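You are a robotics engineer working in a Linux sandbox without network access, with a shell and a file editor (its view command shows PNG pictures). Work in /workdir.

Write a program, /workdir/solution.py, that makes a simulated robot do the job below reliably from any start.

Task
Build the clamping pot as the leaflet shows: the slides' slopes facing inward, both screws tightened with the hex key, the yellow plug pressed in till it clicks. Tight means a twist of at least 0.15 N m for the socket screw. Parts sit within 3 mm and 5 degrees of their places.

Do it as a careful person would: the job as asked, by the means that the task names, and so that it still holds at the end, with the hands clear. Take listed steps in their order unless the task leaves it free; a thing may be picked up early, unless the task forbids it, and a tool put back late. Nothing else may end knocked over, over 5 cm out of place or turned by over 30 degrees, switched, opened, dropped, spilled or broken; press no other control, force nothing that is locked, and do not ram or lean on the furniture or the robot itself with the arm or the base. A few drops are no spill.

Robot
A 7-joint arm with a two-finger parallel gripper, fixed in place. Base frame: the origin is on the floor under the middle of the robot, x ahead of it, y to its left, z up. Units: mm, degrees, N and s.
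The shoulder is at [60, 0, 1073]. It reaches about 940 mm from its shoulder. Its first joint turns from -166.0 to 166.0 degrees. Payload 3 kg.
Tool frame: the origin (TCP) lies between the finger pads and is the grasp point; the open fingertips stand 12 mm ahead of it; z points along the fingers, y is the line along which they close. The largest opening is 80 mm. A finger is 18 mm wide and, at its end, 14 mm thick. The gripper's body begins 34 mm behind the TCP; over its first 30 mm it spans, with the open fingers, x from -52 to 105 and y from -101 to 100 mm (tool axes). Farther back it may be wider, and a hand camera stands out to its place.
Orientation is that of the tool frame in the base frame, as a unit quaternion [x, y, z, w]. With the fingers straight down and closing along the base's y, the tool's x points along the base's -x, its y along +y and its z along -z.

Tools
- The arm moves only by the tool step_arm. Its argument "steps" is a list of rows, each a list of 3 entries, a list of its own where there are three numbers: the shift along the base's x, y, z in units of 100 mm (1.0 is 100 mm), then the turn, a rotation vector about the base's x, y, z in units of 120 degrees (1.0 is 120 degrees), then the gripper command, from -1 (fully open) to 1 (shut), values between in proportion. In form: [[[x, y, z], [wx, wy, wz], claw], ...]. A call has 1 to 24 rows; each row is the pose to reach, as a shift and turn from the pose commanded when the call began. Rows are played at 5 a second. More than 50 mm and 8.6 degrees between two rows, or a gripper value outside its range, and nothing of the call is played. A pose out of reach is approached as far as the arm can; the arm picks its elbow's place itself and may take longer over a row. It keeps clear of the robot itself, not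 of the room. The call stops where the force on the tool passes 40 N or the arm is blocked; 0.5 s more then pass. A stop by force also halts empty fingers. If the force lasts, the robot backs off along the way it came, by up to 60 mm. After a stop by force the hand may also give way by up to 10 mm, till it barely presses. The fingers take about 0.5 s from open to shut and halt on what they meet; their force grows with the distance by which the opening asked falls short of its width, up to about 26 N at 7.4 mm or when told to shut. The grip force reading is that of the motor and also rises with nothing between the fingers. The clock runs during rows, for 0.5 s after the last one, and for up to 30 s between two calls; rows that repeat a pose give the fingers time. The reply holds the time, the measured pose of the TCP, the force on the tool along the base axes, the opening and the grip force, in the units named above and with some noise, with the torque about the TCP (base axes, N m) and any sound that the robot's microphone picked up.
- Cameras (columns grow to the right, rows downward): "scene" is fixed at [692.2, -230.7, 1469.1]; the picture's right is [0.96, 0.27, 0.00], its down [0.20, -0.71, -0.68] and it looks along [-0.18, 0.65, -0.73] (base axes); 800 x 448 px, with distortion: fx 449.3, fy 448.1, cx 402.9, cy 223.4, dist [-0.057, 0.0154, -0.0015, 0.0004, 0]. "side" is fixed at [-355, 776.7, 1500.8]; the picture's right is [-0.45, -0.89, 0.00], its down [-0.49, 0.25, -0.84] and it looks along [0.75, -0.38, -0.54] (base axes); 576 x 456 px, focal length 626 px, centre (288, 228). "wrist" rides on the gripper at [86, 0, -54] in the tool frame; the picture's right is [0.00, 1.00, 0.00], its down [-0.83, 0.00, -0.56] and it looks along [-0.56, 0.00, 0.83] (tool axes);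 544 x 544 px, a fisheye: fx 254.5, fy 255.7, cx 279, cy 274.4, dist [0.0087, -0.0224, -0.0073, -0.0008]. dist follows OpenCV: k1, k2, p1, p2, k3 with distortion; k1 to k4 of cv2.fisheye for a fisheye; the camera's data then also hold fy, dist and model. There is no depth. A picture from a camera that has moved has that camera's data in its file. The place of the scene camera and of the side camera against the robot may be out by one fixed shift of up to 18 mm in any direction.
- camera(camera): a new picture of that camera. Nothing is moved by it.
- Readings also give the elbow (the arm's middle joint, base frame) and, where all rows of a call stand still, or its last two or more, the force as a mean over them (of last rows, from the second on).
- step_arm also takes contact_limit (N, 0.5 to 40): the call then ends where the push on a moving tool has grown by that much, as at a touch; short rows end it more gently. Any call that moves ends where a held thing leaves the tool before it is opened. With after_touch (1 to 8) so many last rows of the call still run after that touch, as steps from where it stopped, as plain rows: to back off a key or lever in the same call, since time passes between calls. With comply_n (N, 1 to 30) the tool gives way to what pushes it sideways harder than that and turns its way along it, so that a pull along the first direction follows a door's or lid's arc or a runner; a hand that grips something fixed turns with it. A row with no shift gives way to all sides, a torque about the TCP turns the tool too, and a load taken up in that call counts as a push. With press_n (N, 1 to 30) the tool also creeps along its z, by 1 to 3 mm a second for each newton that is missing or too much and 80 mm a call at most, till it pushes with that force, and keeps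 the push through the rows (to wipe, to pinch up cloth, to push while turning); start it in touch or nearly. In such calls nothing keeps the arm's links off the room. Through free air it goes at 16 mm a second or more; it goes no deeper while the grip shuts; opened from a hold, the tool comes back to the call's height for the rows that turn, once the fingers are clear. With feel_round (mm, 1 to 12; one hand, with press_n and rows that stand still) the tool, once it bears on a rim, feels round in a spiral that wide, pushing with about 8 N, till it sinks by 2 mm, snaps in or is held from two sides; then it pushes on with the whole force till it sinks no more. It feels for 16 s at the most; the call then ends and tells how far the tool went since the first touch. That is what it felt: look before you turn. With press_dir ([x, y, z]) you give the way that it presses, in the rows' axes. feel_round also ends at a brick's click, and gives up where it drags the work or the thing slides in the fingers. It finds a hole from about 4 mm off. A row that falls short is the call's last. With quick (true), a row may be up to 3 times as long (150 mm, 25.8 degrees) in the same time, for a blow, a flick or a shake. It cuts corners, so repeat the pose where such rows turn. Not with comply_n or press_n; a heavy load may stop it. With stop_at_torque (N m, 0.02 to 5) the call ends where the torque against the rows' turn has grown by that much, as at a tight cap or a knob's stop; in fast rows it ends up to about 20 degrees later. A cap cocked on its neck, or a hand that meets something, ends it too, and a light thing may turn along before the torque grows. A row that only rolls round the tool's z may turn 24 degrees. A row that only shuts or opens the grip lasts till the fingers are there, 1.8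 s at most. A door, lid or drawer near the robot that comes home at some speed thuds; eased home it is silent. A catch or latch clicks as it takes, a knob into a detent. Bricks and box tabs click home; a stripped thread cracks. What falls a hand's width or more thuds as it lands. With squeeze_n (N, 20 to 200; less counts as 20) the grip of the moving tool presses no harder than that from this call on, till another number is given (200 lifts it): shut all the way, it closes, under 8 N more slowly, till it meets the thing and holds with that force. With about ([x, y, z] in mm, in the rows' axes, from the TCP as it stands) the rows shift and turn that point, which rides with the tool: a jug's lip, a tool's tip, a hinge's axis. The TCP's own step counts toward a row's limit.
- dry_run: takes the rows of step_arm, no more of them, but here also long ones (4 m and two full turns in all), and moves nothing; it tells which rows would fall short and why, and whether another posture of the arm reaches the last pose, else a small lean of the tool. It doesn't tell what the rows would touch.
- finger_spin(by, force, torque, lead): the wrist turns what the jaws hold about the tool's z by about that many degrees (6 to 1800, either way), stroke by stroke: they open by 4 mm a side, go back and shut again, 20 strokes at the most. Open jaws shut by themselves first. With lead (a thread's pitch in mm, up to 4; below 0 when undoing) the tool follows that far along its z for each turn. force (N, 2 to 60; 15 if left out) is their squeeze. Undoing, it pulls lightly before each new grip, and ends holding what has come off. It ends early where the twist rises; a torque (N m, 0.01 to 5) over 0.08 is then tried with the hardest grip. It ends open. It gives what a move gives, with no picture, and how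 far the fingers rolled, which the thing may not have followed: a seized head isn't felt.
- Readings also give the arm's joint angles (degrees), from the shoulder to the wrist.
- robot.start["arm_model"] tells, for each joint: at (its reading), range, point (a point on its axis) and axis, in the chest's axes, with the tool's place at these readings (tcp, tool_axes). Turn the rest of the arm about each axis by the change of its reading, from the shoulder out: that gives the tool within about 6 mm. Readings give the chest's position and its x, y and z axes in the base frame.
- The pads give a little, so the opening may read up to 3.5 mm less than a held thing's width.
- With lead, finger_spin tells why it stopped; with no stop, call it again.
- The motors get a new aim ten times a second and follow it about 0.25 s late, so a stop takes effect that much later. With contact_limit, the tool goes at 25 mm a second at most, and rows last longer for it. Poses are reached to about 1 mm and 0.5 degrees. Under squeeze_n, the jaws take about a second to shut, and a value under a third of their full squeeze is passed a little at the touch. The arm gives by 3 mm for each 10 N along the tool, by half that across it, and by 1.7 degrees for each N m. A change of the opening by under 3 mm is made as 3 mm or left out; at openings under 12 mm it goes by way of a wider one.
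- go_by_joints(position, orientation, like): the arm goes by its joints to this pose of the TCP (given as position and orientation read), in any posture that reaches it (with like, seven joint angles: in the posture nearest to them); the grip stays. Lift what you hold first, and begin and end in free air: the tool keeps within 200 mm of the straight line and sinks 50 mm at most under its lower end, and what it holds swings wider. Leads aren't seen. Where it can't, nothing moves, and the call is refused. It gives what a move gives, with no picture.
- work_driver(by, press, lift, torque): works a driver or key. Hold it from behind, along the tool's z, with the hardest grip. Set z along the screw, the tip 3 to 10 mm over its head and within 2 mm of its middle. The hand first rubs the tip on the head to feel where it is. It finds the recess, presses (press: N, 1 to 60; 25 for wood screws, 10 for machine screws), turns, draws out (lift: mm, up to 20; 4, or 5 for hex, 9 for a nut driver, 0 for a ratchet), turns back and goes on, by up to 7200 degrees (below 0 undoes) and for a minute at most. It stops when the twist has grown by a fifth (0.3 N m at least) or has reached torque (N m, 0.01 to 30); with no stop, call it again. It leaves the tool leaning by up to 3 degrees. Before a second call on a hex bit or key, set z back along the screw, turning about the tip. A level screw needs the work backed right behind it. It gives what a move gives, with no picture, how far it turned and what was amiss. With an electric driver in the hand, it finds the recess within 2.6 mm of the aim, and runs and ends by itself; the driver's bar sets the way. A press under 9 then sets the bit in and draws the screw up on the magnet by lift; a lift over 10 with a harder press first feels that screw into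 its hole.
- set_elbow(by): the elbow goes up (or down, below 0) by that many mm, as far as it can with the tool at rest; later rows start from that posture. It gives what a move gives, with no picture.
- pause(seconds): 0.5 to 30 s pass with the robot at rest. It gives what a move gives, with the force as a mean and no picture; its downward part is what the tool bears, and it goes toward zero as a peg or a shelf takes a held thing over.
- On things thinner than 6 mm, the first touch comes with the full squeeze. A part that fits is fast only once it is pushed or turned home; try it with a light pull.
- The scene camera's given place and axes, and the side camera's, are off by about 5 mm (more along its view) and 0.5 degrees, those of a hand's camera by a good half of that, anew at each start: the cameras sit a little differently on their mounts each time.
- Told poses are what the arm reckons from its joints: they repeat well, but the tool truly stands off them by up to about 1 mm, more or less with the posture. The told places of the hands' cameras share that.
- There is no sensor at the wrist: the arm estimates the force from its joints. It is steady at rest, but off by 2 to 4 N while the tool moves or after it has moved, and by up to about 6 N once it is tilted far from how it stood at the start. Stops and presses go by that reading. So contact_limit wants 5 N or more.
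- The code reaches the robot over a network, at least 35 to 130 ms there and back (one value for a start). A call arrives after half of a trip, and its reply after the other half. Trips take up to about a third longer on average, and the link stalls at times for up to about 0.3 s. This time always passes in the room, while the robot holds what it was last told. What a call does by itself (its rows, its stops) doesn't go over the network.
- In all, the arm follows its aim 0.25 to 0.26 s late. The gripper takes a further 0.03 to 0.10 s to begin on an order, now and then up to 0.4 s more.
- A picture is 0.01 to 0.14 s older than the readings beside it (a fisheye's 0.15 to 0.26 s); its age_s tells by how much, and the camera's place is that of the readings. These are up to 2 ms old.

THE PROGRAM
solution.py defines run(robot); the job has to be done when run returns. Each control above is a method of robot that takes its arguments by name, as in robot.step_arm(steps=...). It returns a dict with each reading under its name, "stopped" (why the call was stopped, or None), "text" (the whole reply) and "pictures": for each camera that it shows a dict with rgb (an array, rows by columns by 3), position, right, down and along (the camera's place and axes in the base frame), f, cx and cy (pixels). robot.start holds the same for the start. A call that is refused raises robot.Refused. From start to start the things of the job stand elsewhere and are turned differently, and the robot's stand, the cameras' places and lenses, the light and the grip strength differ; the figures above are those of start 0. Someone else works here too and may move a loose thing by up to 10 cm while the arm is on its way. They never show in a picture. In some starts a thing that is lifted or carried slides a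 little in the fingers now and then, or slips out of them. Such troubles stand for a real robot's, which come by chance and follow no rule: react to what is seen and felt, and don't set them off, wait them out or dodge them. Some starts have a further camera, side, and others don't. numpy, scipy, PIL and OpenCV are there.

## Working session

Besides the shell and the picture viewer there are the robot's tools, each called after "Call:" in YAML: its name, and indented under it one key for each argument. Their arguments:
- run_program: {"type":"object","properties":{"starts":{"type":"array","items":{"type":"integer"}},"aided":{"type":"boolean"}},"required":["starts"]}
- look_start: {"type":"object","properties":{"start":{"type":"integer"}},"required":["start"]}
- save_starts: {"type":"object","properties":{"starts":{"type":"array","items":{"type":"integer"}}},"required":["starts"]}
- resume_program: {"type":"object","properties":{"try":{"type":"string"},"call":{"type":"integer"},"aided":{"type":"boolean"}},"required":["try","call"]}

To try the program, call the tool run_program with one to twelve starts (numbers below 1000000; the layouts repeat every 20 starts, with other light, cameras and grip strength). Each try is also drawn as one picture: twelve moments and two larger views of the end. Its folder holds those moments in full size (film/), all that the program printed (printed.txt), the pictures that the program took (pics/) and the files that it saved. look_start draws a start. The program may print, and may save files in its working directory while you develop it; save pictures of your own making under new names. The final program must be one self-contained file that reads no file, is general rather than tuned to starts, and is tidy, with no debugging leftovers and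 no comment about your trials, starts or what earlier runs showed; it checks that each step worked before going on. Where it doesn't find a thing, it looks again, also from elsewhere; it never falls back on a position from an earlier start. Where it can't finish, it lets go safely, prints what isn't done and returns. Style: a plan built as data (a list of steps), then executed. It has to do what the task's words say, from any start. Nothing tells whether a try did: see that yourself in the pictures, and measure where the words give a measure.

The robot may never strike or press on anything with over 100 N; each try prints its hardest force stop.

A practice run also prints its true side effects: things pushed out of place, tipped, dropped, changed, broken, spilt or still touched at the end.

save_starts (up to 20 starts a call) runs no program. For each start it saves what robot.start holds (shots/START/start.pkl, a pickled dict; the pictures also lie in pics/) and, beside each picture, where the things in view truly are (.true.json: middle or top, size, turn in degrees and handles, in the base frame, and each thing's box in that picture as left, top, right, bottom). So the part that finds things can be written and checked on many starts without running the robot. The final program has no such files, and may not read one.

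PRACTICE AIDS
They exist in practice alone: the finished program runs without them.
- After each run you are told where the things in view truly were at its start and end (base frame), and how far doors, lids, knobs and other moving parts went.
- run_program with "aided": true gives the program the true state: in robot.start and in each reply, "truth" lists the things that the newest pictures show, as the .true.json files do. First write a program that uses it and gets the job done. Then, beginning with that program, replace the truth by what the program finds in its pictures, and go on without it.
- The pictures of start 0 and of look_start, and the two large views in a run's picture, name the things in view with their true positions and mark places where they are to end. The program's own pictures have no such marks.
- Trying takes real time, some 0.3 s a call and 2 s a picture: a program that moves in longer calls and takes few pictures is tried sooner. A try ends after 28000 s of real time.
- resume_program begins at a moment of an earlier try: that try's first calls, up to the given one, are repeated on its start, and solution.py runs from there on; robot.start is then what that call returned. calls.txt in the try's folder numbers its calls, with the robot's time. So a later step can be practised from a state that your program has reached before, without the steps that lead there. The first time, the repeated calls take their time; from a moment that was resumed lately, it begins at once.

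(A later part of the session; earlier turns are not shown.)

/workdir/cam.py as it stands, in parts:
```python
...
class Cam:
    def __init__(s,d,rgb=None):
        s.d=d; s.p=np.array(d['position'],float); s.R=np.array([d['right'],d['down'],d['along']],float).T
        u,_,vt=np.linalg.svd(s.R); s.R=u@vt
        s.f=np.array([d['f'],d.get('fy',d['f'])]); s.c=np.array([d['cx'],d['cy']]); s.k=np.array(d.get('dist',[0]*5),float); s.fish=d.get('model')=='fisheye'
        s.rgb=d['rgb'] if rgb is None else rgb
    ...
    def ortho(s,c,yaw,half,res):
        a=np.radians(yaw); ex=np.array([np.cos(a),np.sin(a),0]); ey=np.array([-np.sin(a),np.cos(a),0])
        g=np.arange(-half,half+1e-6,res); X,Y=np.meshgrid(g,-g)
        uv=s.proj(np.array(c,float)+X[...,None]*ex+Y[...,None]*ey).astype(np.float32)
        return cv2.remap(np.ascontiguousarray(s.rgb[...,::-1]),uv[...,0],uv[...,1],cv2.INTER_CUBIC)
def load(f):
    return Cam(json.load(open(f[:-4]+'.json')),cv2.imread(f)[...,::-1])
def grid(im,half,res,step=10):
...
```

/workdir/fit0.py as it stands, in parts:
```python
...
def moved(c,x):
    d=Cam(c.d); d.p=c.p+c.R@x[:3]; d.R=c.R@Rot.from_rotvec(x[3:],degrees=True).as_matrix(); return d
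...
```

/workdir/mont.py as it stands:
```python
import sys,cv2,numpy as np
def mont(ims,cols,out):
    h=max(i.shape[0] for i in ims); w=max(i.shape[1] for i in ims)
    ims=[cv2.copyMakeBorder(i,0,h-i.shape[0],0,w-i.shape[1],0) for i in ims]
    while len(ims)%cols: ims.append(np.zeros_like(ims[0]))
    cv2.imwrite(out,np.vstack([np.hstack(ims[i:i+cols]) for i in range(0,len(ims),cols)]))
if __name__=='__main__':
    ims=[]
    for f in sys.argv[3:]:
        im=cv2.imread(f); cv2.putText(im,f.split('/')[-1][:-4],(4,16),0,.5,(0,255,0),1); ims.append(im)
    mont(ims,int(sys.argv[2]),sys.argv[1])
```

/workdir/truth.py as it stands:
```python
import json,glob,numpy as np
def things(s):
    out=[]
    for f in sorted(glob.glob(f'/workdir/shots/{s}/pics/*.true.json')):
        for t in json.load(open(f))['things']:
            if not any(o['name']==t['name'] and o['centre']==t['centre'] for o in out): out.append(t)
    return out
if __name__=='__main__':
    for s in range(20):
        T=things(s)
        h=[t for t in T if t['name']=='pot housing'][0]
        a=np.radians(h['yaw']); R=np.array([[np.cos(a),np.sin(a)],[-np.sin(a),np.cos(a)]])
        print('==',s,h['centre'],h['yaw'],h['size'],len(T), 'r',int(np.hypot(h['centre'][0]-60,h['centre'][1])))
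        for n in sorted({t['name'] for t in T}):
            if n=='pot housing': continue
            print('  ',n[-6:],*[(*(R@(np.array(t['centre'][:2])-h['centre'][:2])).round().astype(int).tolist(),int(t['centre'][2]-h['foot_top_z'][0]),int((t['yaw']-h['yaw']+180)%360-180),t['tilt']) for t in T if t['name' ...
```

View /workdir/pics/a.png

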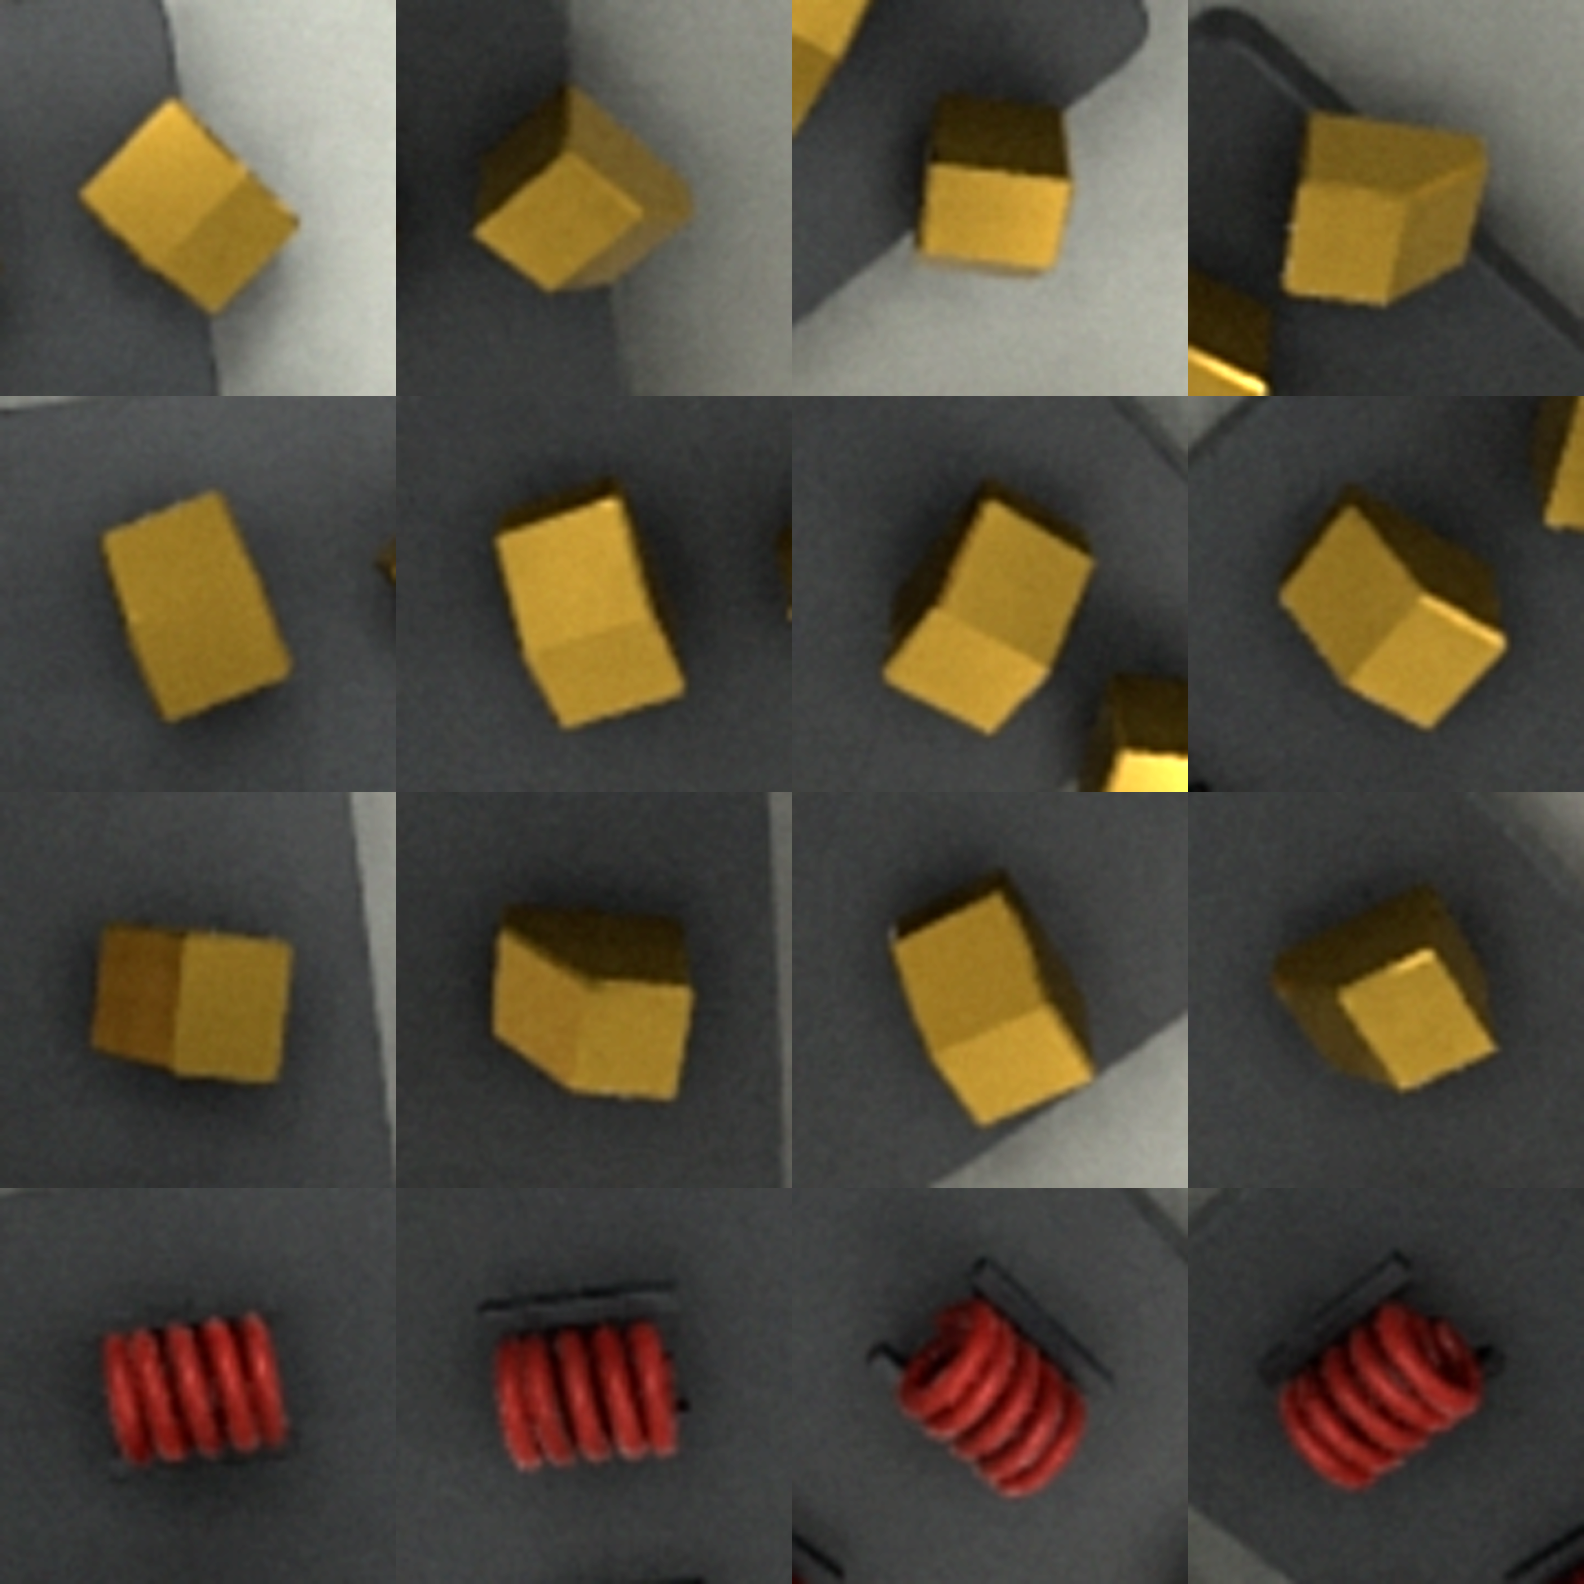

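View /workdir/pics/b.png

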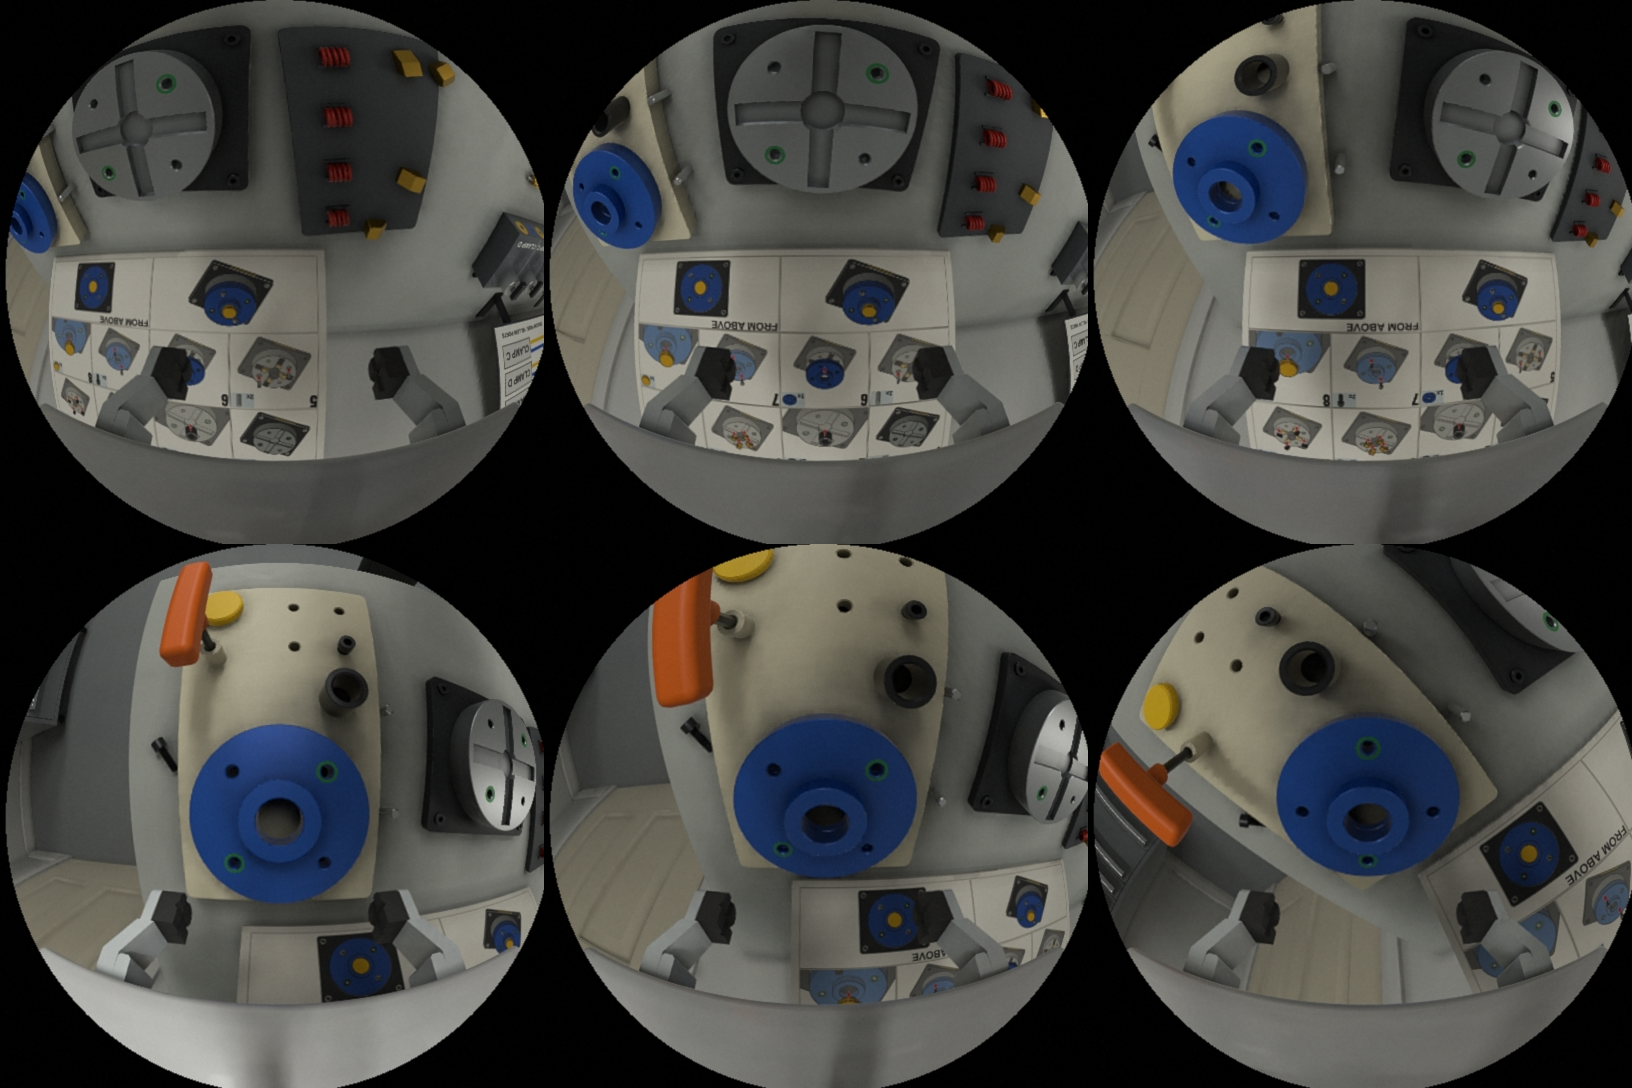

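```bash
cd /workdir; cat > m2.py <<'E'
from fit0 import *; from mont import mont
V=pickle.load(open('runs/004_start6/views.pkl','rb'))
X=np.array([-0.42,-1.99,-0.2,-0.41,0.13,0.17])
C=[moved(Cam(v),X) for v in V]
b=lambda i:cv2.convertScaleAbs(i,alpha=1.5)
dz=.6
if __name__=='__main__':
  ims=[grid(b(C[21].ortho([692-42,246-42,764+dz],-45,160,.4)),160,.4,20),
     grid(b(C[18].ortho([385,516,752+dz],-37,160,.4)),160,.4,20),
     grid(b(C[21].ortho([692,246,784+dz],-45,80,.2)),80,.2,10),
     grid(b(C[24].ortho([692,246,784+dz],-45,80,.2)),80,.2,10)]
  mont(ims,2,'pics/a.png')
E
python3 m2.py
```

```text
(no output)
```

View /workdir/pics/a.png

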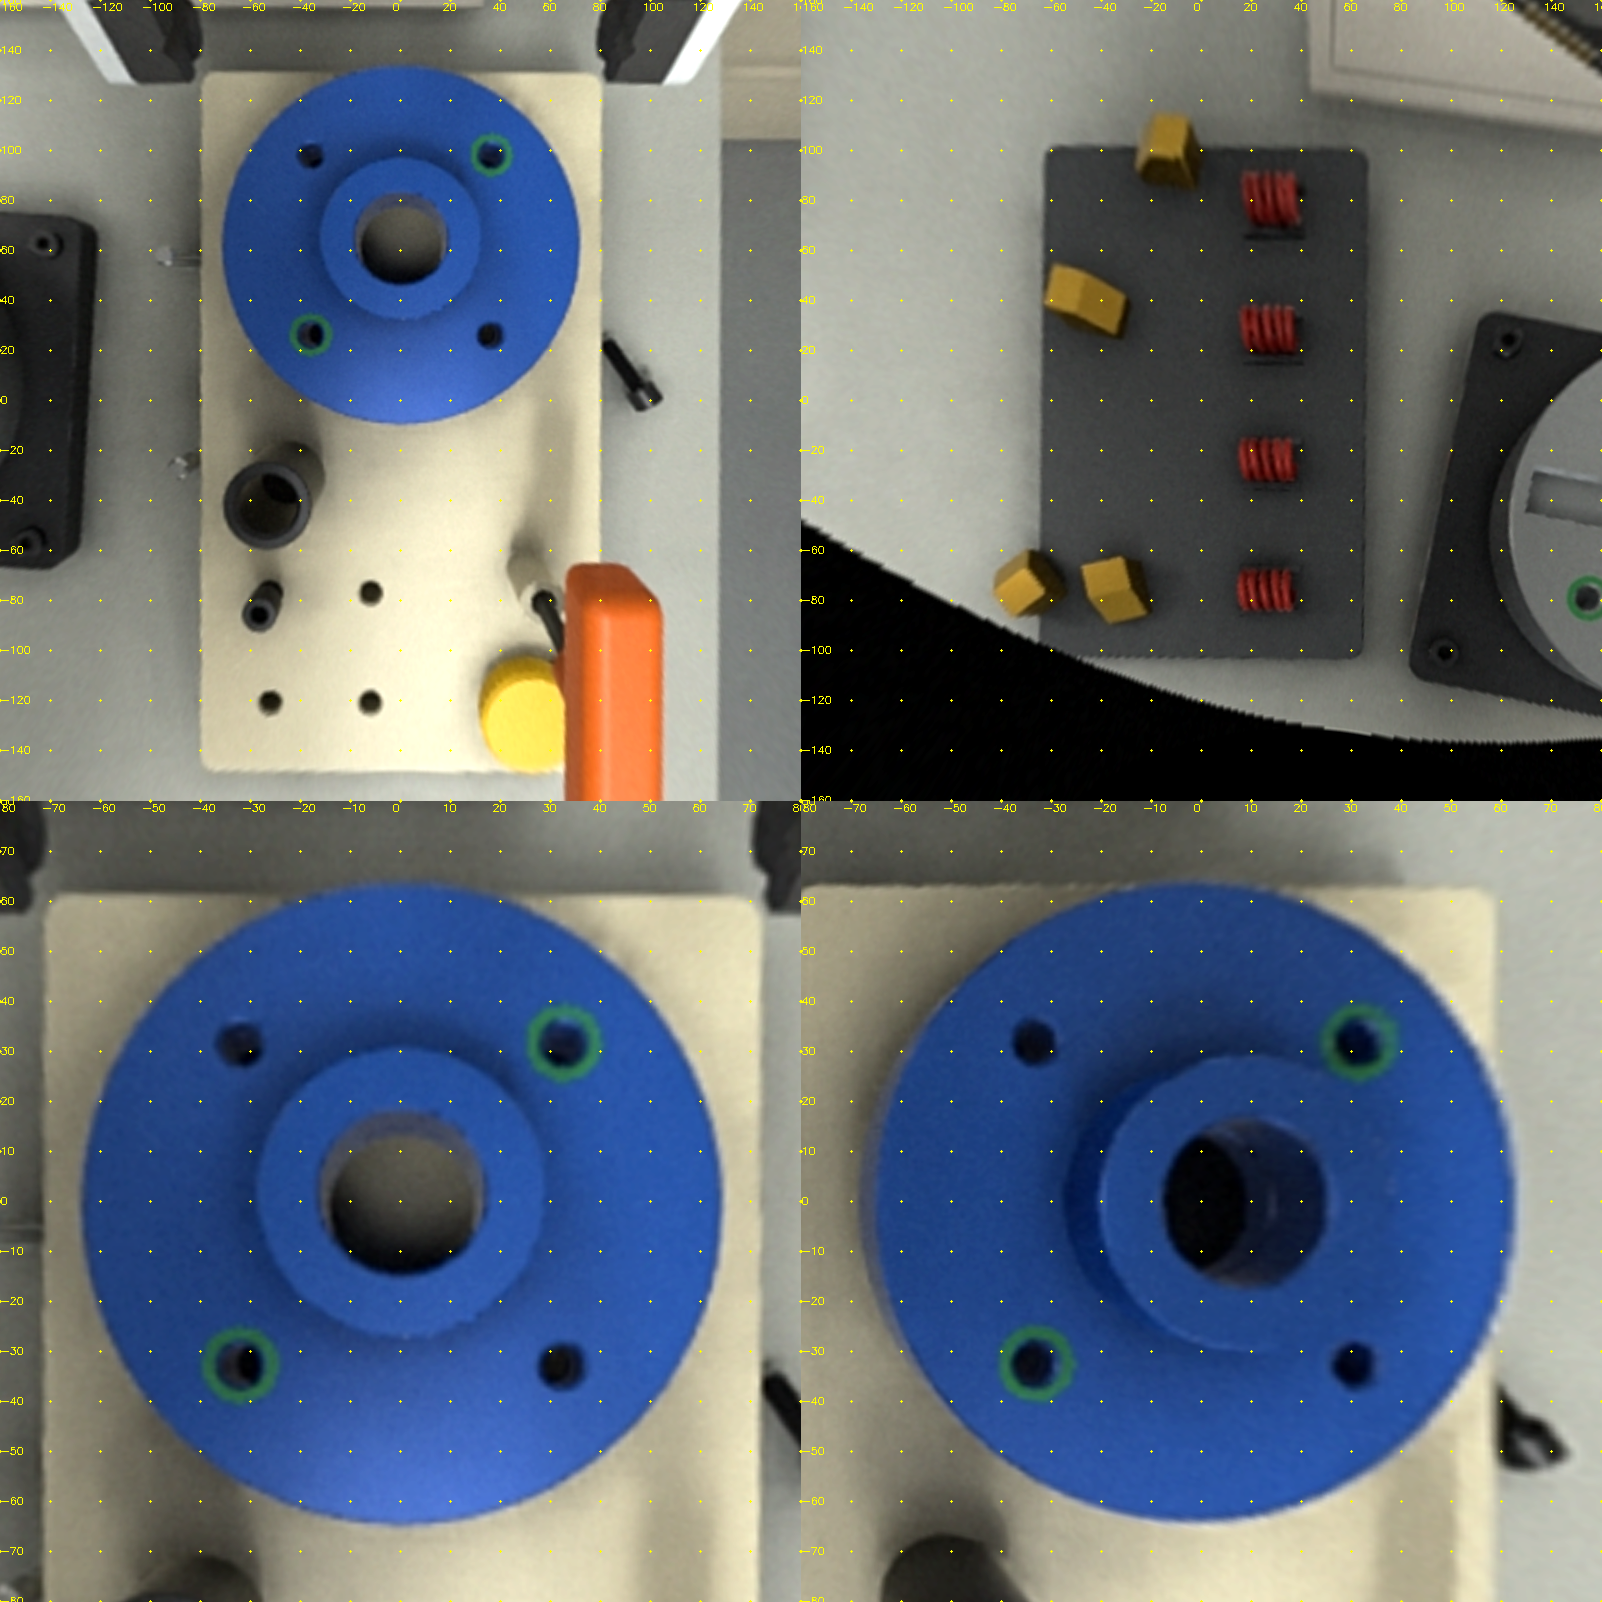

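```bash
cd /workdir
mkdir -p src; cat > src/10_geometry.py <<'E'
"""Builds the clamping pot: finds the kit, fits its parts in the leaflet's order and checks each one.

Lengths are in mm and angles in degrees. A pose is a 4 x 4 matrix in the robot's base frame.
"""
import itertools
import re
from dataclasses import dataclass, field

import cv2
import numpy as np
from scipy import ndimage
from scipy.spatial import ConvexHull
from scipy.spatial.transform import Rotation

# ---------------------------------------------------------------- geometry

X, Y, Z = np.eye(3)


def unit(v):
    return v / (np.linalg.norm(v, axis=-1, keepdims=True) + 1e-12)


def wrap(angle, period=360.0):
    return (angle + period / 2) % period - period / 2


def heading(v):
    return np.degrees(np.arctan2(v[1], v[0]))


def level(angle):
    """The level unit vector with this heading."""
    return np.array([np.cos(np.radians(angle)), np.sin(np.radians(angle)), 0.0])


def angle_between(a, b):
    return np.degrees(np.arccos(np.clip(unit(a) @ unit(b), -1, 1)))


def turn(vector):
    """The rotation matrix of a rotation vector."""
    return cv2.Rodrigues(np.radians(np.asarray(vector, float)))[0]


def turn_of(matrix):
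    return Rotation.from_matrix(matrix[:3, :3]).as_rotvec(degrees=True)


def swing(a, b):
    """The shortest rotation that takes direction a to direction b."""
    axis = np.cross(a, b)
    if np.linalg.norm(axis) < 1e-9:
        axis = np.cross(a, X if abs(unit(a)[0]) < 0.9 else Y)
    return turn(unit(axis) * angle_between(a, b))


def pose_of(position=(0, 0, 0), rotation=None):
    pose = np.eye(4)
    pose[:3, 3] = position
    if rotation is not None:
        pose[:3, :3] = rotation
    return pose


def upright(position, yaw=0.0):
    return pose_of(position, turn(Z * yaw))


def inverse(pose):
    return pose_of(-pose[:3, :3].T @ pose[:3, 3], pose[:3, :3].T)


def carry(pose, points):
    return np.asarray(points, float) @ pose[:3, :3].T + pose[:3, 3]


def shifted(pose, shift):
    return pose_of(pose[:3, 3] + shift, pose[:3, :3])


def nudged(pose, change):
    """The pose after a shift (change[:3]) and a turn about its own origin (change[3:])."""
    return pose_of(pose[:3, 3] + change[:3], turn(change[3:]) @ pose[:3, :3])


def change_between(start, end):
    return np.r_[end[:3, 3] - start[:3, 3], turn_of(end[:3, :3] @ start[:3, :3].T)]


def ring(radius, count, centre=(0, 0, 0)):
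    angles = (np.arange(count) + 0.5) * 2 * np.pi / count
    return np.c_[np.cos(angles), np.sin(angles), 0 * angles] * radius + centre


def box(xs, ys, zs):
    return np.array(list(itertools.product(xs, ys, zs)), float)


def drum(radius, low, high, centre=(0, 0)):
    count = 16 if radius < 10 else 32
    return np.vstack([ring(radius, count, (*centre, z)) for z in (low, high)])


def along(a, b, step):
    count = max(2, int(round(np.linalg.norm(b - a) / step)))
    return a + (b - a) * ((np.arange(count) + 0.5) / count)[:, None]


class Solid:
    """A convex body."""

    def __init__(self, corners):
        self.corners = np.asarray(corners, float)
        self.planes = np.unique(ConvexHull(self.corners).equations.round(6), axis=0)
        self.middle = (self.corners.min(0) + self.corners.max(0)) / 2
        self.radius = np.linalg.norm(self.corners - self.middle, axis=1).max()
        on = abs(self.corners @ self.planes[:, :3].T + self.planes[:, 3]) < 1e-3
        shared = np.triu(on.astype(int) @ on.T, 1)
        self.ridges = [(self.corners[i], self.corners[j]) for i, j in zip(*np.nonzero(shared >= 2))]

    def gap(self, points):
        """How far each point lies outside (below zero: inside)."""
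        return (points @ self.planes[:, :3].T + self.planes[:, 3]).max(-1)

    def hides(self, points, eye, margin):
        """Whether the body, grown by margin, stands between each point and the eye."""
        hidden = np.zeros(len(points), bool)
        rays = unit(points - eye)
        near = np.linalg.norm(np.cross(rays, self.middle - eye), axis=1) < self.radius + 2 * abs(margin)
        start = points[near] @ self.planes[:, :3].T + self.planes[:, 3] - margin
        rate = (eye - points[near]) @ self.planes[:, :3].T + 1e-12
        crossing = -start / rate
        enters = np.where(rate < 0, crossing, 0).max(1, initial=0)
        leaves = np.where(rate > 0, crossing, 1).min(1, initial=1)
        hidden[near] = enters < leaves
        return hidden


class Shape:
    """A rigid thing in its own axes: convex bodies, and the edges that a camera can see on it."""

    def __init__(self, step=2.0):
        self.step = step
        self.solids, self.barrels = [], []
        self.points, self.tangents, self.skin = np.zeros((3, 0, 3))

    def body(self, corners):
        solid = Solid(corners)
        self.solids.append(solid)
        ridges = [along(a, b, 2 * self.step) for a, b in solid.ridges if np.linalg.norm(a - b) > 3 * self.step]
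        self.skin = np.vstack([self.skin, solid.corners, *ridges])
        return self

    def block(self, corners):
        self.body(corners)
        for a, b in self.solids[-1].ridges:
            self.line(a, b)
        return self

    def cylinder(self, radius, low, high, rims=None):
        self.body(drum(radius, low, high))
        self.barrels.append((radius, low, high))
        for z in (low, high) if rims is None else rims:
            self.circle(radius, (0, 0, z))
        return self

    def line(self, a, b):
        a, b = np.array(a, float), np.array(b, float)
        points = along(a, b, self.step)
        return self.edge(points, np.tile(unit(b - a), (len(points), 1)))

    def circle(self, radius, centre):
        points = ring(radius, max(16, int(2 * np.pi * radius / self.step)))
        return self.edge(points + centre, unit(np.cross(Z, points)))

    def edge(self, points, tangents):
        self.points, self.tangents = np.vstack([self.points, points]), np.vstack([self.tangents, tangents])
        return self

    def hides(self, pose, points, eye, margin):
        back = inverse(pose)
        points, eye = carry(back, points), carry(back, eye)
        return np.any([solid.hides(points, eye, margin) for solid in self.solids], axis=0)

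    def gap(self, pose, points):
        points = carry(inverse(pose), points)
        return np.min([solid.gap(points) for solid in self.solids], axis=0)

    def edges_from(self, eye):
        """Points and tangents of the edges that show from the eye, outlines of cylinders included."""
        points, tangents = [self.points], [self.tangents]
        distance = np.hypot(eye[0], eye[1])
        for radius, low, high in self.barrels:
            for side in (1, -1) if distance > 1.5 * radius else ():
                foot = radius * level(heading(eye) + side * np.degrees(np.arccos(radius / distance)))
                points.append(along(foot + Z * low, foot + Z * high, self.step))
                tangents.append(np.tile(Z, (len(points[-1]), 1)))
        points, tangents = np.vstack(points), np.vstack(tangents)
        shown = ~self.hides(np.eye(4), points, eye, -0.12)
        return points[shown], tangents[shown]
E
cat > src/20_shapes.py <<'E'


# ---------------------------------------------------------------- the things and their sizes

BENCH_GUESS = 740.0          # the height at which the first look for the kit is aimed
HOUSING_HEIGHT = 44.5
CHANNEL_DEPTH = 7.0
POCKET_DEPTH = 14.0
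HOLE = 32.5                  # the dowel and screw holes lie at (+-HOLE, +-HOLE)
DOWEL_HOLES = [(HOLE, HOLE), (-HOLE, -HOLE)]
SCREW_HOLES = [(HOLE, -HOLE), (-HOLE, HOLE)]
COVER_DISC, COVER_HEIGHT = 18.0, 32.0
TRAY_HEIGHT, MAT_HEIGHT = 24.0, 12.0
TRAY_HOLES = [(-52, -69), (-12, -69), (-52, -112.5), (-12, -112.5)]


def housing_shape():
    """Its origin is the middle of its top face."""
    shape = Shape(2.5).body(drum(65, -HOUSING_HEIGHT, 0)).circle(65, (0, 0, 0))
    shape.body(box((-85, 85), (-75, 75), (-HOUSING_HEIGHT, 17 - HOUSING_HEIGHT)))
    for quarter in range(4):
        arm = turn(Z * 90 * quarter)
        for a, b in (((17, 8.2), (58, 8.2)), ((17, -8.2), (58, -8.2)), ((59.45, -7), (59.45, 7))):
            shape.line(arm @ (*a, 0), arm @ (*b, 0))
    for hole in DOWEL_HOLES:
        shape.circle(7.5, (*hole, 0))
    return shape


def slab_shape(width, length, height):
    """Its origin is the middle of its top face."""
    shape = Shape(6).body(box((-width / 2, width / 2), (-length / 2, length / 2), (-height, 0)))
    for side in (-0.5, 0.5):
        shape.line((side * width, 7 - length / 2, 0), (side * width, length / 2 - 7, 0))
        shape.line((7 - width / 2, side * length, 0), (width / 2 - 7, side * length, 0))
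    return shape


def tray_shape():
    shape = slab_shape(160, 280, TRAY_HEIGHT)
    for hole in TRAY_HOLES:
        shape.circle(4.5, (*hole, 0))
    return shape


def cover_shape():
    """Its origin is the middle of its underside."""
    shape = Shape(2.5).cylinder(65, 0, COVER_DISC).cylinder(27, COVER_DISC, COVER_HEIGHT)
    for hole in DOWEL_HOLES:
        shape.circle(7.5, (*hole, COVER_DISC))
    for hole in SCREW_HOLES:
        shape.circle(4.5, (*hole, COVER_DISC))
    return shape.circle(15.5, (0, 0, COVER_HEIGHT))


def slide_shape():
    """The slope looks along -x."""
    profile = ((11, -8), (11, 8), (-1, 8), (-11, -2), (-11, -8))
    return Shape(1.5).block([(x, y, z) for x, z in profile for y in (-8, 8)])


def hand_shape(opening):
    """The fingers, then the hand's body, its box, its camera and the wrist, in the tool's axes."""
    shape = Shape(1.5)
    for side in (1, -1):
        def at(xs, ys, zs):
            return box(xs, side * (opening / 2 + np.array(ys)), zs)
        shape.body(at((-9, 9), (0, 14), (-6, 12)))
        shape.body(np.vstack([at((-9, 9), (8, 14), (-6,)), at((-10.5, 10.5), (14, 26.5), (-22,)),
                              at((-10.5, 10.5), (3, 26.5), (-34,))]))
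    shape.step = 5
    shape.body(box((-21, 21), (-102, 102), (-100, -34)))
    shape.body(box((-52, -21), (-22, 22), (-94, -49)))
    shape.body([(x, y, z) for x, z in ((97, -46), (111, -66), (89, -82), (74, -61)) for y in (-14, 14)])
    shape.body(drum(56, -260, -100))
    shape.body(box((-32, 32), (-92, 0), (-150, -100)))
    return shape


HOUSING, TRAY, MAT = housing_shape(), tray_shape(), slab_shape(130, 204, MAT_HEIGHT)
E
cat > src/30_vision.py <<'E'


# ---------------------------------------------------------------- pictures

class View:
    """One picture with its camera. For the wrist camera, mount is the camera's pose in the tool's axes."""

    def __init__(self, picture, tool=None, opening=80.0, mount=None):
        self.image = picture["rgb"].astype(np.float32)
        self.smooth = cv2.GaussianBlur(self.image, (0, 0), 0.7)
        self.focal = np.array([picture["f"], picture.get("fy", picture["f"])])
        self.centre = np.array([picture["cx"], picture["cy"]])
        self.fisheye = picture.get("model") == "fisheye"
        self.dist = np.array(picture.get("dist", np.zeros(5)), float)
        axes = np.array([picture["right"], picture["down"], picture["along"]], float).T
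        self.told = pose_of(picture["position"], Rotation.from_matrix(axes).as_matrix())
        self.tool, self.opening = tool, opening
        self.pose = self.told if mount is None else tool @ mount
        self.masks = {}

    @property
    def eye(self):
        return self.pose[:3, 3]

    def lens(self, points):
        """Pixels of points given in the camera's axes."""
        k = self.dist
        if self.fisheye:
            radius = np.hypot(points[..., 0], points[..., 1]) + 1e-9
            angle = np.minimum(np.arctan2(radius, points[..., 2]), 1.3)
            bent = angle * (1 + np.polyval([*k[3::-1], 0], angle ** 2))
            return points[..., :2] * (bent / radius)[..., None] * self.focal + self.centre
        x, y = np.moveaxis(points[..., :2] / np.maximum(points[..., 2:], 1e-3), -1, 0)
        r2 = x * x + y * y
        gain = 1 + np.polyval([k[4], k[1], k[0], 0], np.minimum(r2, 2))
        return np.stack([x * gain + 2 * k[2] * x * y + k[3] * (r2 + 2 * x * x),
                         y * gain + k[2] * (r2 + 2 * y * y) + 2 * k[3] * x * y], -1) * self.focal + self.centre

    def project(self, points):
        return self.lens((points - self.eye) @ self.pose[:3, :3])

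    def within(self, pixels, border=8):
        size = np.array(self.image.shape[1::-1])
        inside = ((pixels > border) & (pixels < size - 1 - border)).all(-1)
        return inside & (np.linalg.norm(pixels - self.centre, axis=-1) < size[0] / 2 - border) if self.fisheye else inside

    def shows(self, points, things=(), margin=1.0):
        """Whether each point is in the picture and not behind the hand or one of the things."""
        shown = self.within(self.project(points))
        if self.tool is not None:
            back = inverse(self.tool)
            local, eye = carry(back, points), carry(back, self.eye)
            for solid in hand(self.opening).solids[:5]:
                shown &= ~solid.hides(local, eye, min(margin, 1.0))
        for thing in things:
            shown &= ~thing.shape.hides(thing.pose, points, self.eye, margin)
        return shown

    def sample(self, image, points):
        return sample(image, self.project(points))

    def mask(self, colour):
        """How much each pixel has of that colour, from 0 to 1."""
        if colour not in self.masks:
            self.masks[colour] = np.clip(COLOURS[colour](*self.balanced()), 0, 1).astype(np.float32)
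        return self.masks[colour]

    def balanced(self):
        """Red, green and blue, scaled so that the picture's light grey parts are about 1."""
        if "balanced" not in self.masks:
            pixels = self.smooth[::4, ::4].reshape(-1, 3)
            grey = pixels[(np.ptp(pixels, axis=1) < 0.2 * pixels.max(1)) & (pixels.min(1) > 25)]
            cast = np.median(grey / grey.mean(1, keepdims=True), axis=0)
            white = cast * np.percentile(grey.mean(1), 65)
            self.masks["balanced"] = np.moveaxis(self.smooth / white.astype(np.float32), -1, 0)
        return self.masks["balanced"]


def ramp(value, low, high):
    return np.clip((value - low) / (high - low), 0, 1)


COLOURS = {
    "yellow": lambda r, g, b: ramp((np.minimum(r, g) - b) / (g + 0.12), 0.24, 0.44) * ramp(g / (r + 0.01), 0.5, 0.6),
    "red": lambda r, g, b: ramp((r - np.maximum(g, b)) / (r + 0.12), 0.25, 0.45) * ramp((g - b) / (r + 0.12), 0.2, 0.1),
    "orange": lambda r, g, b: ramp((r - g) / (r + 0.12), 0.3, 0.45) * ramp((g - b) / (r + 0.12), 0.06, 0.14),
    "blue": lambda r, g, b: ramp((b - r) / (b + 0.12), 0.2, 0.45) * ramp((b - g) / (b + 0.12), 0.05, 0.2),
    "green": lambda r, g, b: ramp((g - (r + b) / 2) / (g + 0.12), 0.05, 0.25) * ramp((g - r) / (g + 0.12), 0.02, 0.12),
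    "cream": lambda r, g, b: ramp((r - b) / (r + 0.12), 0.06, 0.13) * ramp((r - b) / (r + 0.12), 0.45, 0.35),
    "dark": lambda r, g, b: ramp(np.maximum(np.maximum(r, g), b), 0.75, 0.55),
    "black": lambda r, g, b: ramp(np.maximum(np.maximum(r, g), b), 0.6, 0.3),
}
HANDS = {}


def hand(opening):
    key = round(2 * opening) / 2
    if key not in HANDS:
        HANDS[key] = hand_shape(key)
    return HANDS[key]


def sample(image, pixels):
    """The image's values at any array of pixels."""
    flat = np.clip(pixels, -9, 9999).reshape(-1, 2).astype(np.float32)
    rows = np.pad(flat, ((0, 1024 - len(flat) % 1024), (0, 0))).reshape(-1, 1024, 2)
    values = cv2.remap(image, rows, None, cv2.INTER_LINEAR).reshape(-1, *image.shape[2:])
    return values[:len(flat)].reshape(*pixels.shape[:-1], *image.shape[2:])


def grid(centre, reach, step):
    """A level square of points around centre, indexed [y, x]."""
    offsets = np.arange(-reach, reach + step / 2, step)
    xs, ys = np.meshgrid(offsets, offsets)
    return np.stack([xs, ys, 0 * xs], -1) + centre


def peaks(score, least, spacing):
    """Indices of the local maxima above least, the highest first."""
    found = []
    tops = np.argwhere((score == ndimage.maximum_filter(score, 3)) & (score > least))
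    for index in sorted(tops, key=lambda i: -score[tuple(i)]):
        if all(np.hypot(*(index - other)) > spacing for other in found):
            found.append(index)
    return [tuple(index) for index in found]


# ---------------------------------------------------------------- fitting shapes to edges

@dataclass
class Edges:
    """Points of a shape's edges, and the lines in one picture on which they were found."""
    points: np.ndarray
    pixels: np.ndarray
    normals: np.ndarray
    weights: np.ndarray

    def misses(self, view, in_camera):
        return ((view.lens(carry(in_camera, self.points)) - self.pixels) * self.normals).sum(1)

    def slopes(self, view, in_camera, changed):
        """The misses, and how they grow toward each of the slightly changed poses."""
        misses = self.misses(view, in_camera)
        return misses, np.array([self.misses(view, pose) - misses for pose in changed]).T

    def trust(self, misses, window):
        return self.weights / (1 + (misses / max(0.5, window / 4)) ** 2) ** 2


def find_edges(view, shape, pose, window, things=()):
    """Looks up to window pixels to both sides of each edge of the shape for a step in the picture."""
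    points, tangents = shape.edges_from(carry(inverse(pose), view.eye))
    shown = view.shows(carry(pose, points), things)
    points, tangents = points[shown], tangents[shown]
    pixels = view.project(carry(pose, points))
    forward = unit(view.project(carry(pose, points + 0.1 * tangents)) - pixels)
    normals = forward[:, ::-1] * (-1, 1)
    offsets = np.arange(-window - 1.5, window + 1.6, 0.5)
    lines = pixels[:, None] + offsets[:, None] * normals[:, None]
    profile = np.mean([sample(view.smooth, lines + side * forward[:, None]) for side in (-1, 0, 1)], axis=0)
    rise = profile[:, 2:] - profile[:, :-2]
    grey = rise.mean(2, keepdims=True)
    steep = np.sqrt(grey[..., 0] ** 2 + 2 * ((rise - grey) ** 2).sum(2))
    crest = (steep[:, 1:-1] >= steep[:, :-2]) & (steep[:, 1:-1] > steep[:, 2:])
    offsets = offsets[2:-2]
    best = np.argmax(crest * np.sqrt(steep[:, 1:-1]) * np.exp(-0.7 * (offsets / window) ** 2), axis=1)
    rows = np.arange(len(points))
    before, top, after = (steep[rows, best + i] for i in range(3))
    found = offsets[best] + 0.25 * (before - after) / np.minimum(before - 2 * top + after, -1e-6)
    weights = crest[rows, best] * ramp(top, 1.2, 5)
    return Edges(points, pixels + normals * np.clip(found, -99, 99)[:, None], normals, weights)


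EDGE_NOISE = 0.7     # pixels
PROBES = 0.01 * np.eye(6)


def fit(shape, pose, views, spread, windows=(5, 3, 2, 1.5), things=(), axes=None):
    """Moves the shape onto the edges in the views. Returns its pose and the share of edges that agree.

    spread tells how far the pose may be out, along and about the given axes (the base's by default).
    """
    basis = np.kron(np.eye(2), np.eye(3) if axes is None else axes)
    stiffness = basis @ np.diag(1 / np.square(spread)) @ basis.T
    guess, agree = pose, np.zeros(1)
    for window in windows:
        found = [(view, find_edges(view, shape, pose, window, things)) for view in views]
        for _ in range(3):
            matrix, pull, agree = stiffness.copy(), stiffness @ change_between(pose, guess), []
            changed = [nudged(pose, probe) for probe in PROBES]
            for view, edges in found:
                back = inverse(view.pose)
                misses, slopes = edges.slopes(view, back @ pose, [back @ other for other in changed])
                weighted = slopes.T * edges.trust(misses, window) / (0.01 * EDGE_NOISE ** 2)
                matrix += weighted @ slopes / 0.01
                pull -= weighted @ misses
                agree.append(edges.weights * np.exp(-0.5 * (misses / 0.8) ** 2))
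            pose = nudged(pose, np.linalg.solve(matrix, pull))
    agree = np.concatenate(agree)
    return pose, agree.sum() / max(len(agree), 12)


def calibrate(views, housing, mount):
    """Finds the wrist camera's true mount together with the housing's pose, from views all round it.

    Every view may also be a little out by itself, as the arm's reckoning is.
    """
    spread = np.r_[5, 5, 5, 0.5, 0.5, 0.5, 20, 20, 20, 0.02, 0.02, 20, np.tile([0.3] * 3 + [0.06] * 3, len(views))]
    state = np.zeros(len(spread))

    def in_camera(view, own):
        return inverse(nudged(view.tool @ nudged(mount, own[:6]), own[12:])) @ nudged(housing, own[6:12])

    for window in (12, 8, 5, 3, 2, 1.5):
        slots = [np.r_[:12, 12 + 6 * i:18 + 6 * i] for i in range(len(views))]
        found = []
        for view, slot in zip(views, slots):
            view.pose = nudged(view.tool @ nudged(mount, state[:6]), state[slot[12:]])
            found.append(find_edges(view, HOUSING, nudged(housing, state[6:12]), window))
        for _ in range(3):
            matrix, pull, agree = np.diag(1 / spread ** 2), -state / spread ** 2, []
            for view, edges, slot in zip(views, found, slots):
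                changed = [in_camera(view, state[slot] + probe) for probe in 0.01 * np.eye(18)]
                misses, slopes = edges.slopes(view, in_camera(view, state[slot]), changed)
                weighted = slopes.T * edges.trust(misses, window) / (0.01 * max(EDGE_NOISE, window / 2) ** 2)
                matrix[np.ix_(slot, slot)] += weighted @ slopes / 0.01
                pull[slot] -= weighted @ misses
                agree.append(np.mean(edges.weights * np.exp(-0.5 * (misses / 0.8) ** 2)))
            state += np.linalg.solve(matrix, pull)
    return nudged(mount, state[:6]), nudged(housing, state[6:12]), min(agree)
E
cat > lib.py <<'E'
import glob,pickle,json,sys,time
for _f in sorted(glob.glob('/workdir/src/*.py')): exec(compile(open(_f).read(),_f,'exec'))
np.set_printoptions(precision=2,suppress=True,linewidth=200)
sys.path.insert(0,'/workdir')
from mont import mont
def draw(view,items,scale=2,crop=None,gain=1.4,things=()):
    im=cv2.resize(np.clip(view.image[...,::-1]*gain,0,255).astype(np.uint8),None,fx=scale,fy=scale,interpolation=cv2.INTER_CUBIC)
    for shape,pose in items:
        P,_=shape.edges_from(carry(inverse(pose),view.eye)) if len(shape.points) else (shape.skin,0)
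        P=carry(pose,P)
        if len(shape.points): P=P[view.shows(P,things)]
        for u in (view.project(P)+.5)*scale-.5: cv2.circle(im,(int(round(u[0])),int(round(u[1]))),1 if scale>2.5 else 0,(255,0,255),-1)
    if crop is not None:
        c=(view.project(np.array(crop[0],float))*scale).astype(int); r=int(crop[1]*scale)
        im=cv2.copyMakeBorder(im,r,r,r,r,0)[max(c[1],0):c[1]+2*r,max(c[0],0):c[0]+2*r]
    return np.ascontiguousarray(im)
E
python3 - <<'E'
from lib import *
V=pickle.load(open('runs/004_start6/views.pkl','rb'))
def mk(v,m=None): return View(v,pose_of(v['tcp'],Rotation.from_quat(v['q']).as_matrix()),v['w'],m)
H=[mk(v) for v in V[:10]]
m0=inverse(H[0].tool)@H[0].told
for sel in (range(10),[0,1,4,8],[0,4,8,2,5]):
    t=time.time(); m,h,q=calibrate([H[i] for i in sel],upright([499,363,786],-46),m0); print(time.time()-t,m[:3,3],change_between(m0,m),h[:3,3],heading(h[:,0]),q)
m,h,q=calibrate(H,upright([499,363,786],-46),m0)
pickle.dump(m,open('m6.pkl','wb'))
for v in V[:10]:
    w=mk(v,m); p,q=fit(HOUSING,h,[w],[2,2,2,.3,.3,1]); p2,q=fit(HOUSING,h,[w],[2,2,.01,.01,.01,1]);print(change_between(h,p),change_between(h,p2),q)
mont([draw(mk(V[i],m),[(HOUSING,h),(hand(V[i]['w']),mk(V[i]).tool)],3,(mk(V[i]).tool[:3,3],130)) for i in (0,14)],2,'pics/a.png')
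E
```

```text
0.44637417793273926 [ 88.06  -0.42 -52.14] [ 1.95  0.28  1.99 -0.24 -0.48 -0.02] [495.76 365.59 783.95] -48.314292004063404 0.7955345653110162
0.17675304412841797 [ 87.96  -0.55 -52.05] [ 1.85  0.14  2.08 -0.19 -0.45 -0.16] [495.76 365.57 783.82] -48.19734680351626 0.7939551647153753
0.22226500511169434 [ 88.01  -0.28 -52.32] [ 1.9   0.41  1.81 -0.18 -0.47  0.01] [495.76 365.6  784.23] -48.327620140157045 0.7944769421998835
[-0.27  0.11  0.05  0.1  -0.06 -0.07] [-0.26  0.13  0.    0.   -0.   -0.06] 0.7926399880338574
[-0.04 -0.14 -0.36  0.06 -0.12 -0.01] [-0.02 -0.12 -0.   -0.   -0.   -0.01] 0.8401964038091186
[ 0.04  0.02  0.27  0.05 -0.    0.01] [ 0.28  0.25  0.    0.   -0.   -0.  ] 0.810602371907044
[-0.01  0.12  0.02  0.03  0.12  0.07] [-0.    0.13  0.    0.    0.    0.07] 0.9013073728160684
[-0.04  0.06  0.35  0.15  0.15  0.09] [ 0.08 -0.05  0.    0.    0.    0.09] 0.8788577034413664
[-0.11  0.08 -0.09  0.13 -0.17  0.1 ] [-0.07  0.11 -0.    0.   -0.    0.08] 0.9104917407145247
[ 0.13 -0.17  0.1  -0.03 -0.16 -0.15] [ 0.17 -0.16  0.   -0.   -0.   -0.14] 0.8225535078760118
[-0.02 -0.14  0.18 -0.03 -0.1   0.  ] [-0.   -0.04  0.   -0.   -0.    0.03] 0.8640768636471495
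[ 0.23 -0.07  0.19 -0.1   0.02 -0.07] [ 0.16 -0.    0.    0.    0.   -0.09] 0.8965284854541625
[ 0.04  0.11 -0.44  0.07 -0.01 -0.09] [ 0.04  0.06 -0.   -0.   -0.   -0.07] 0.8813311706995123
```

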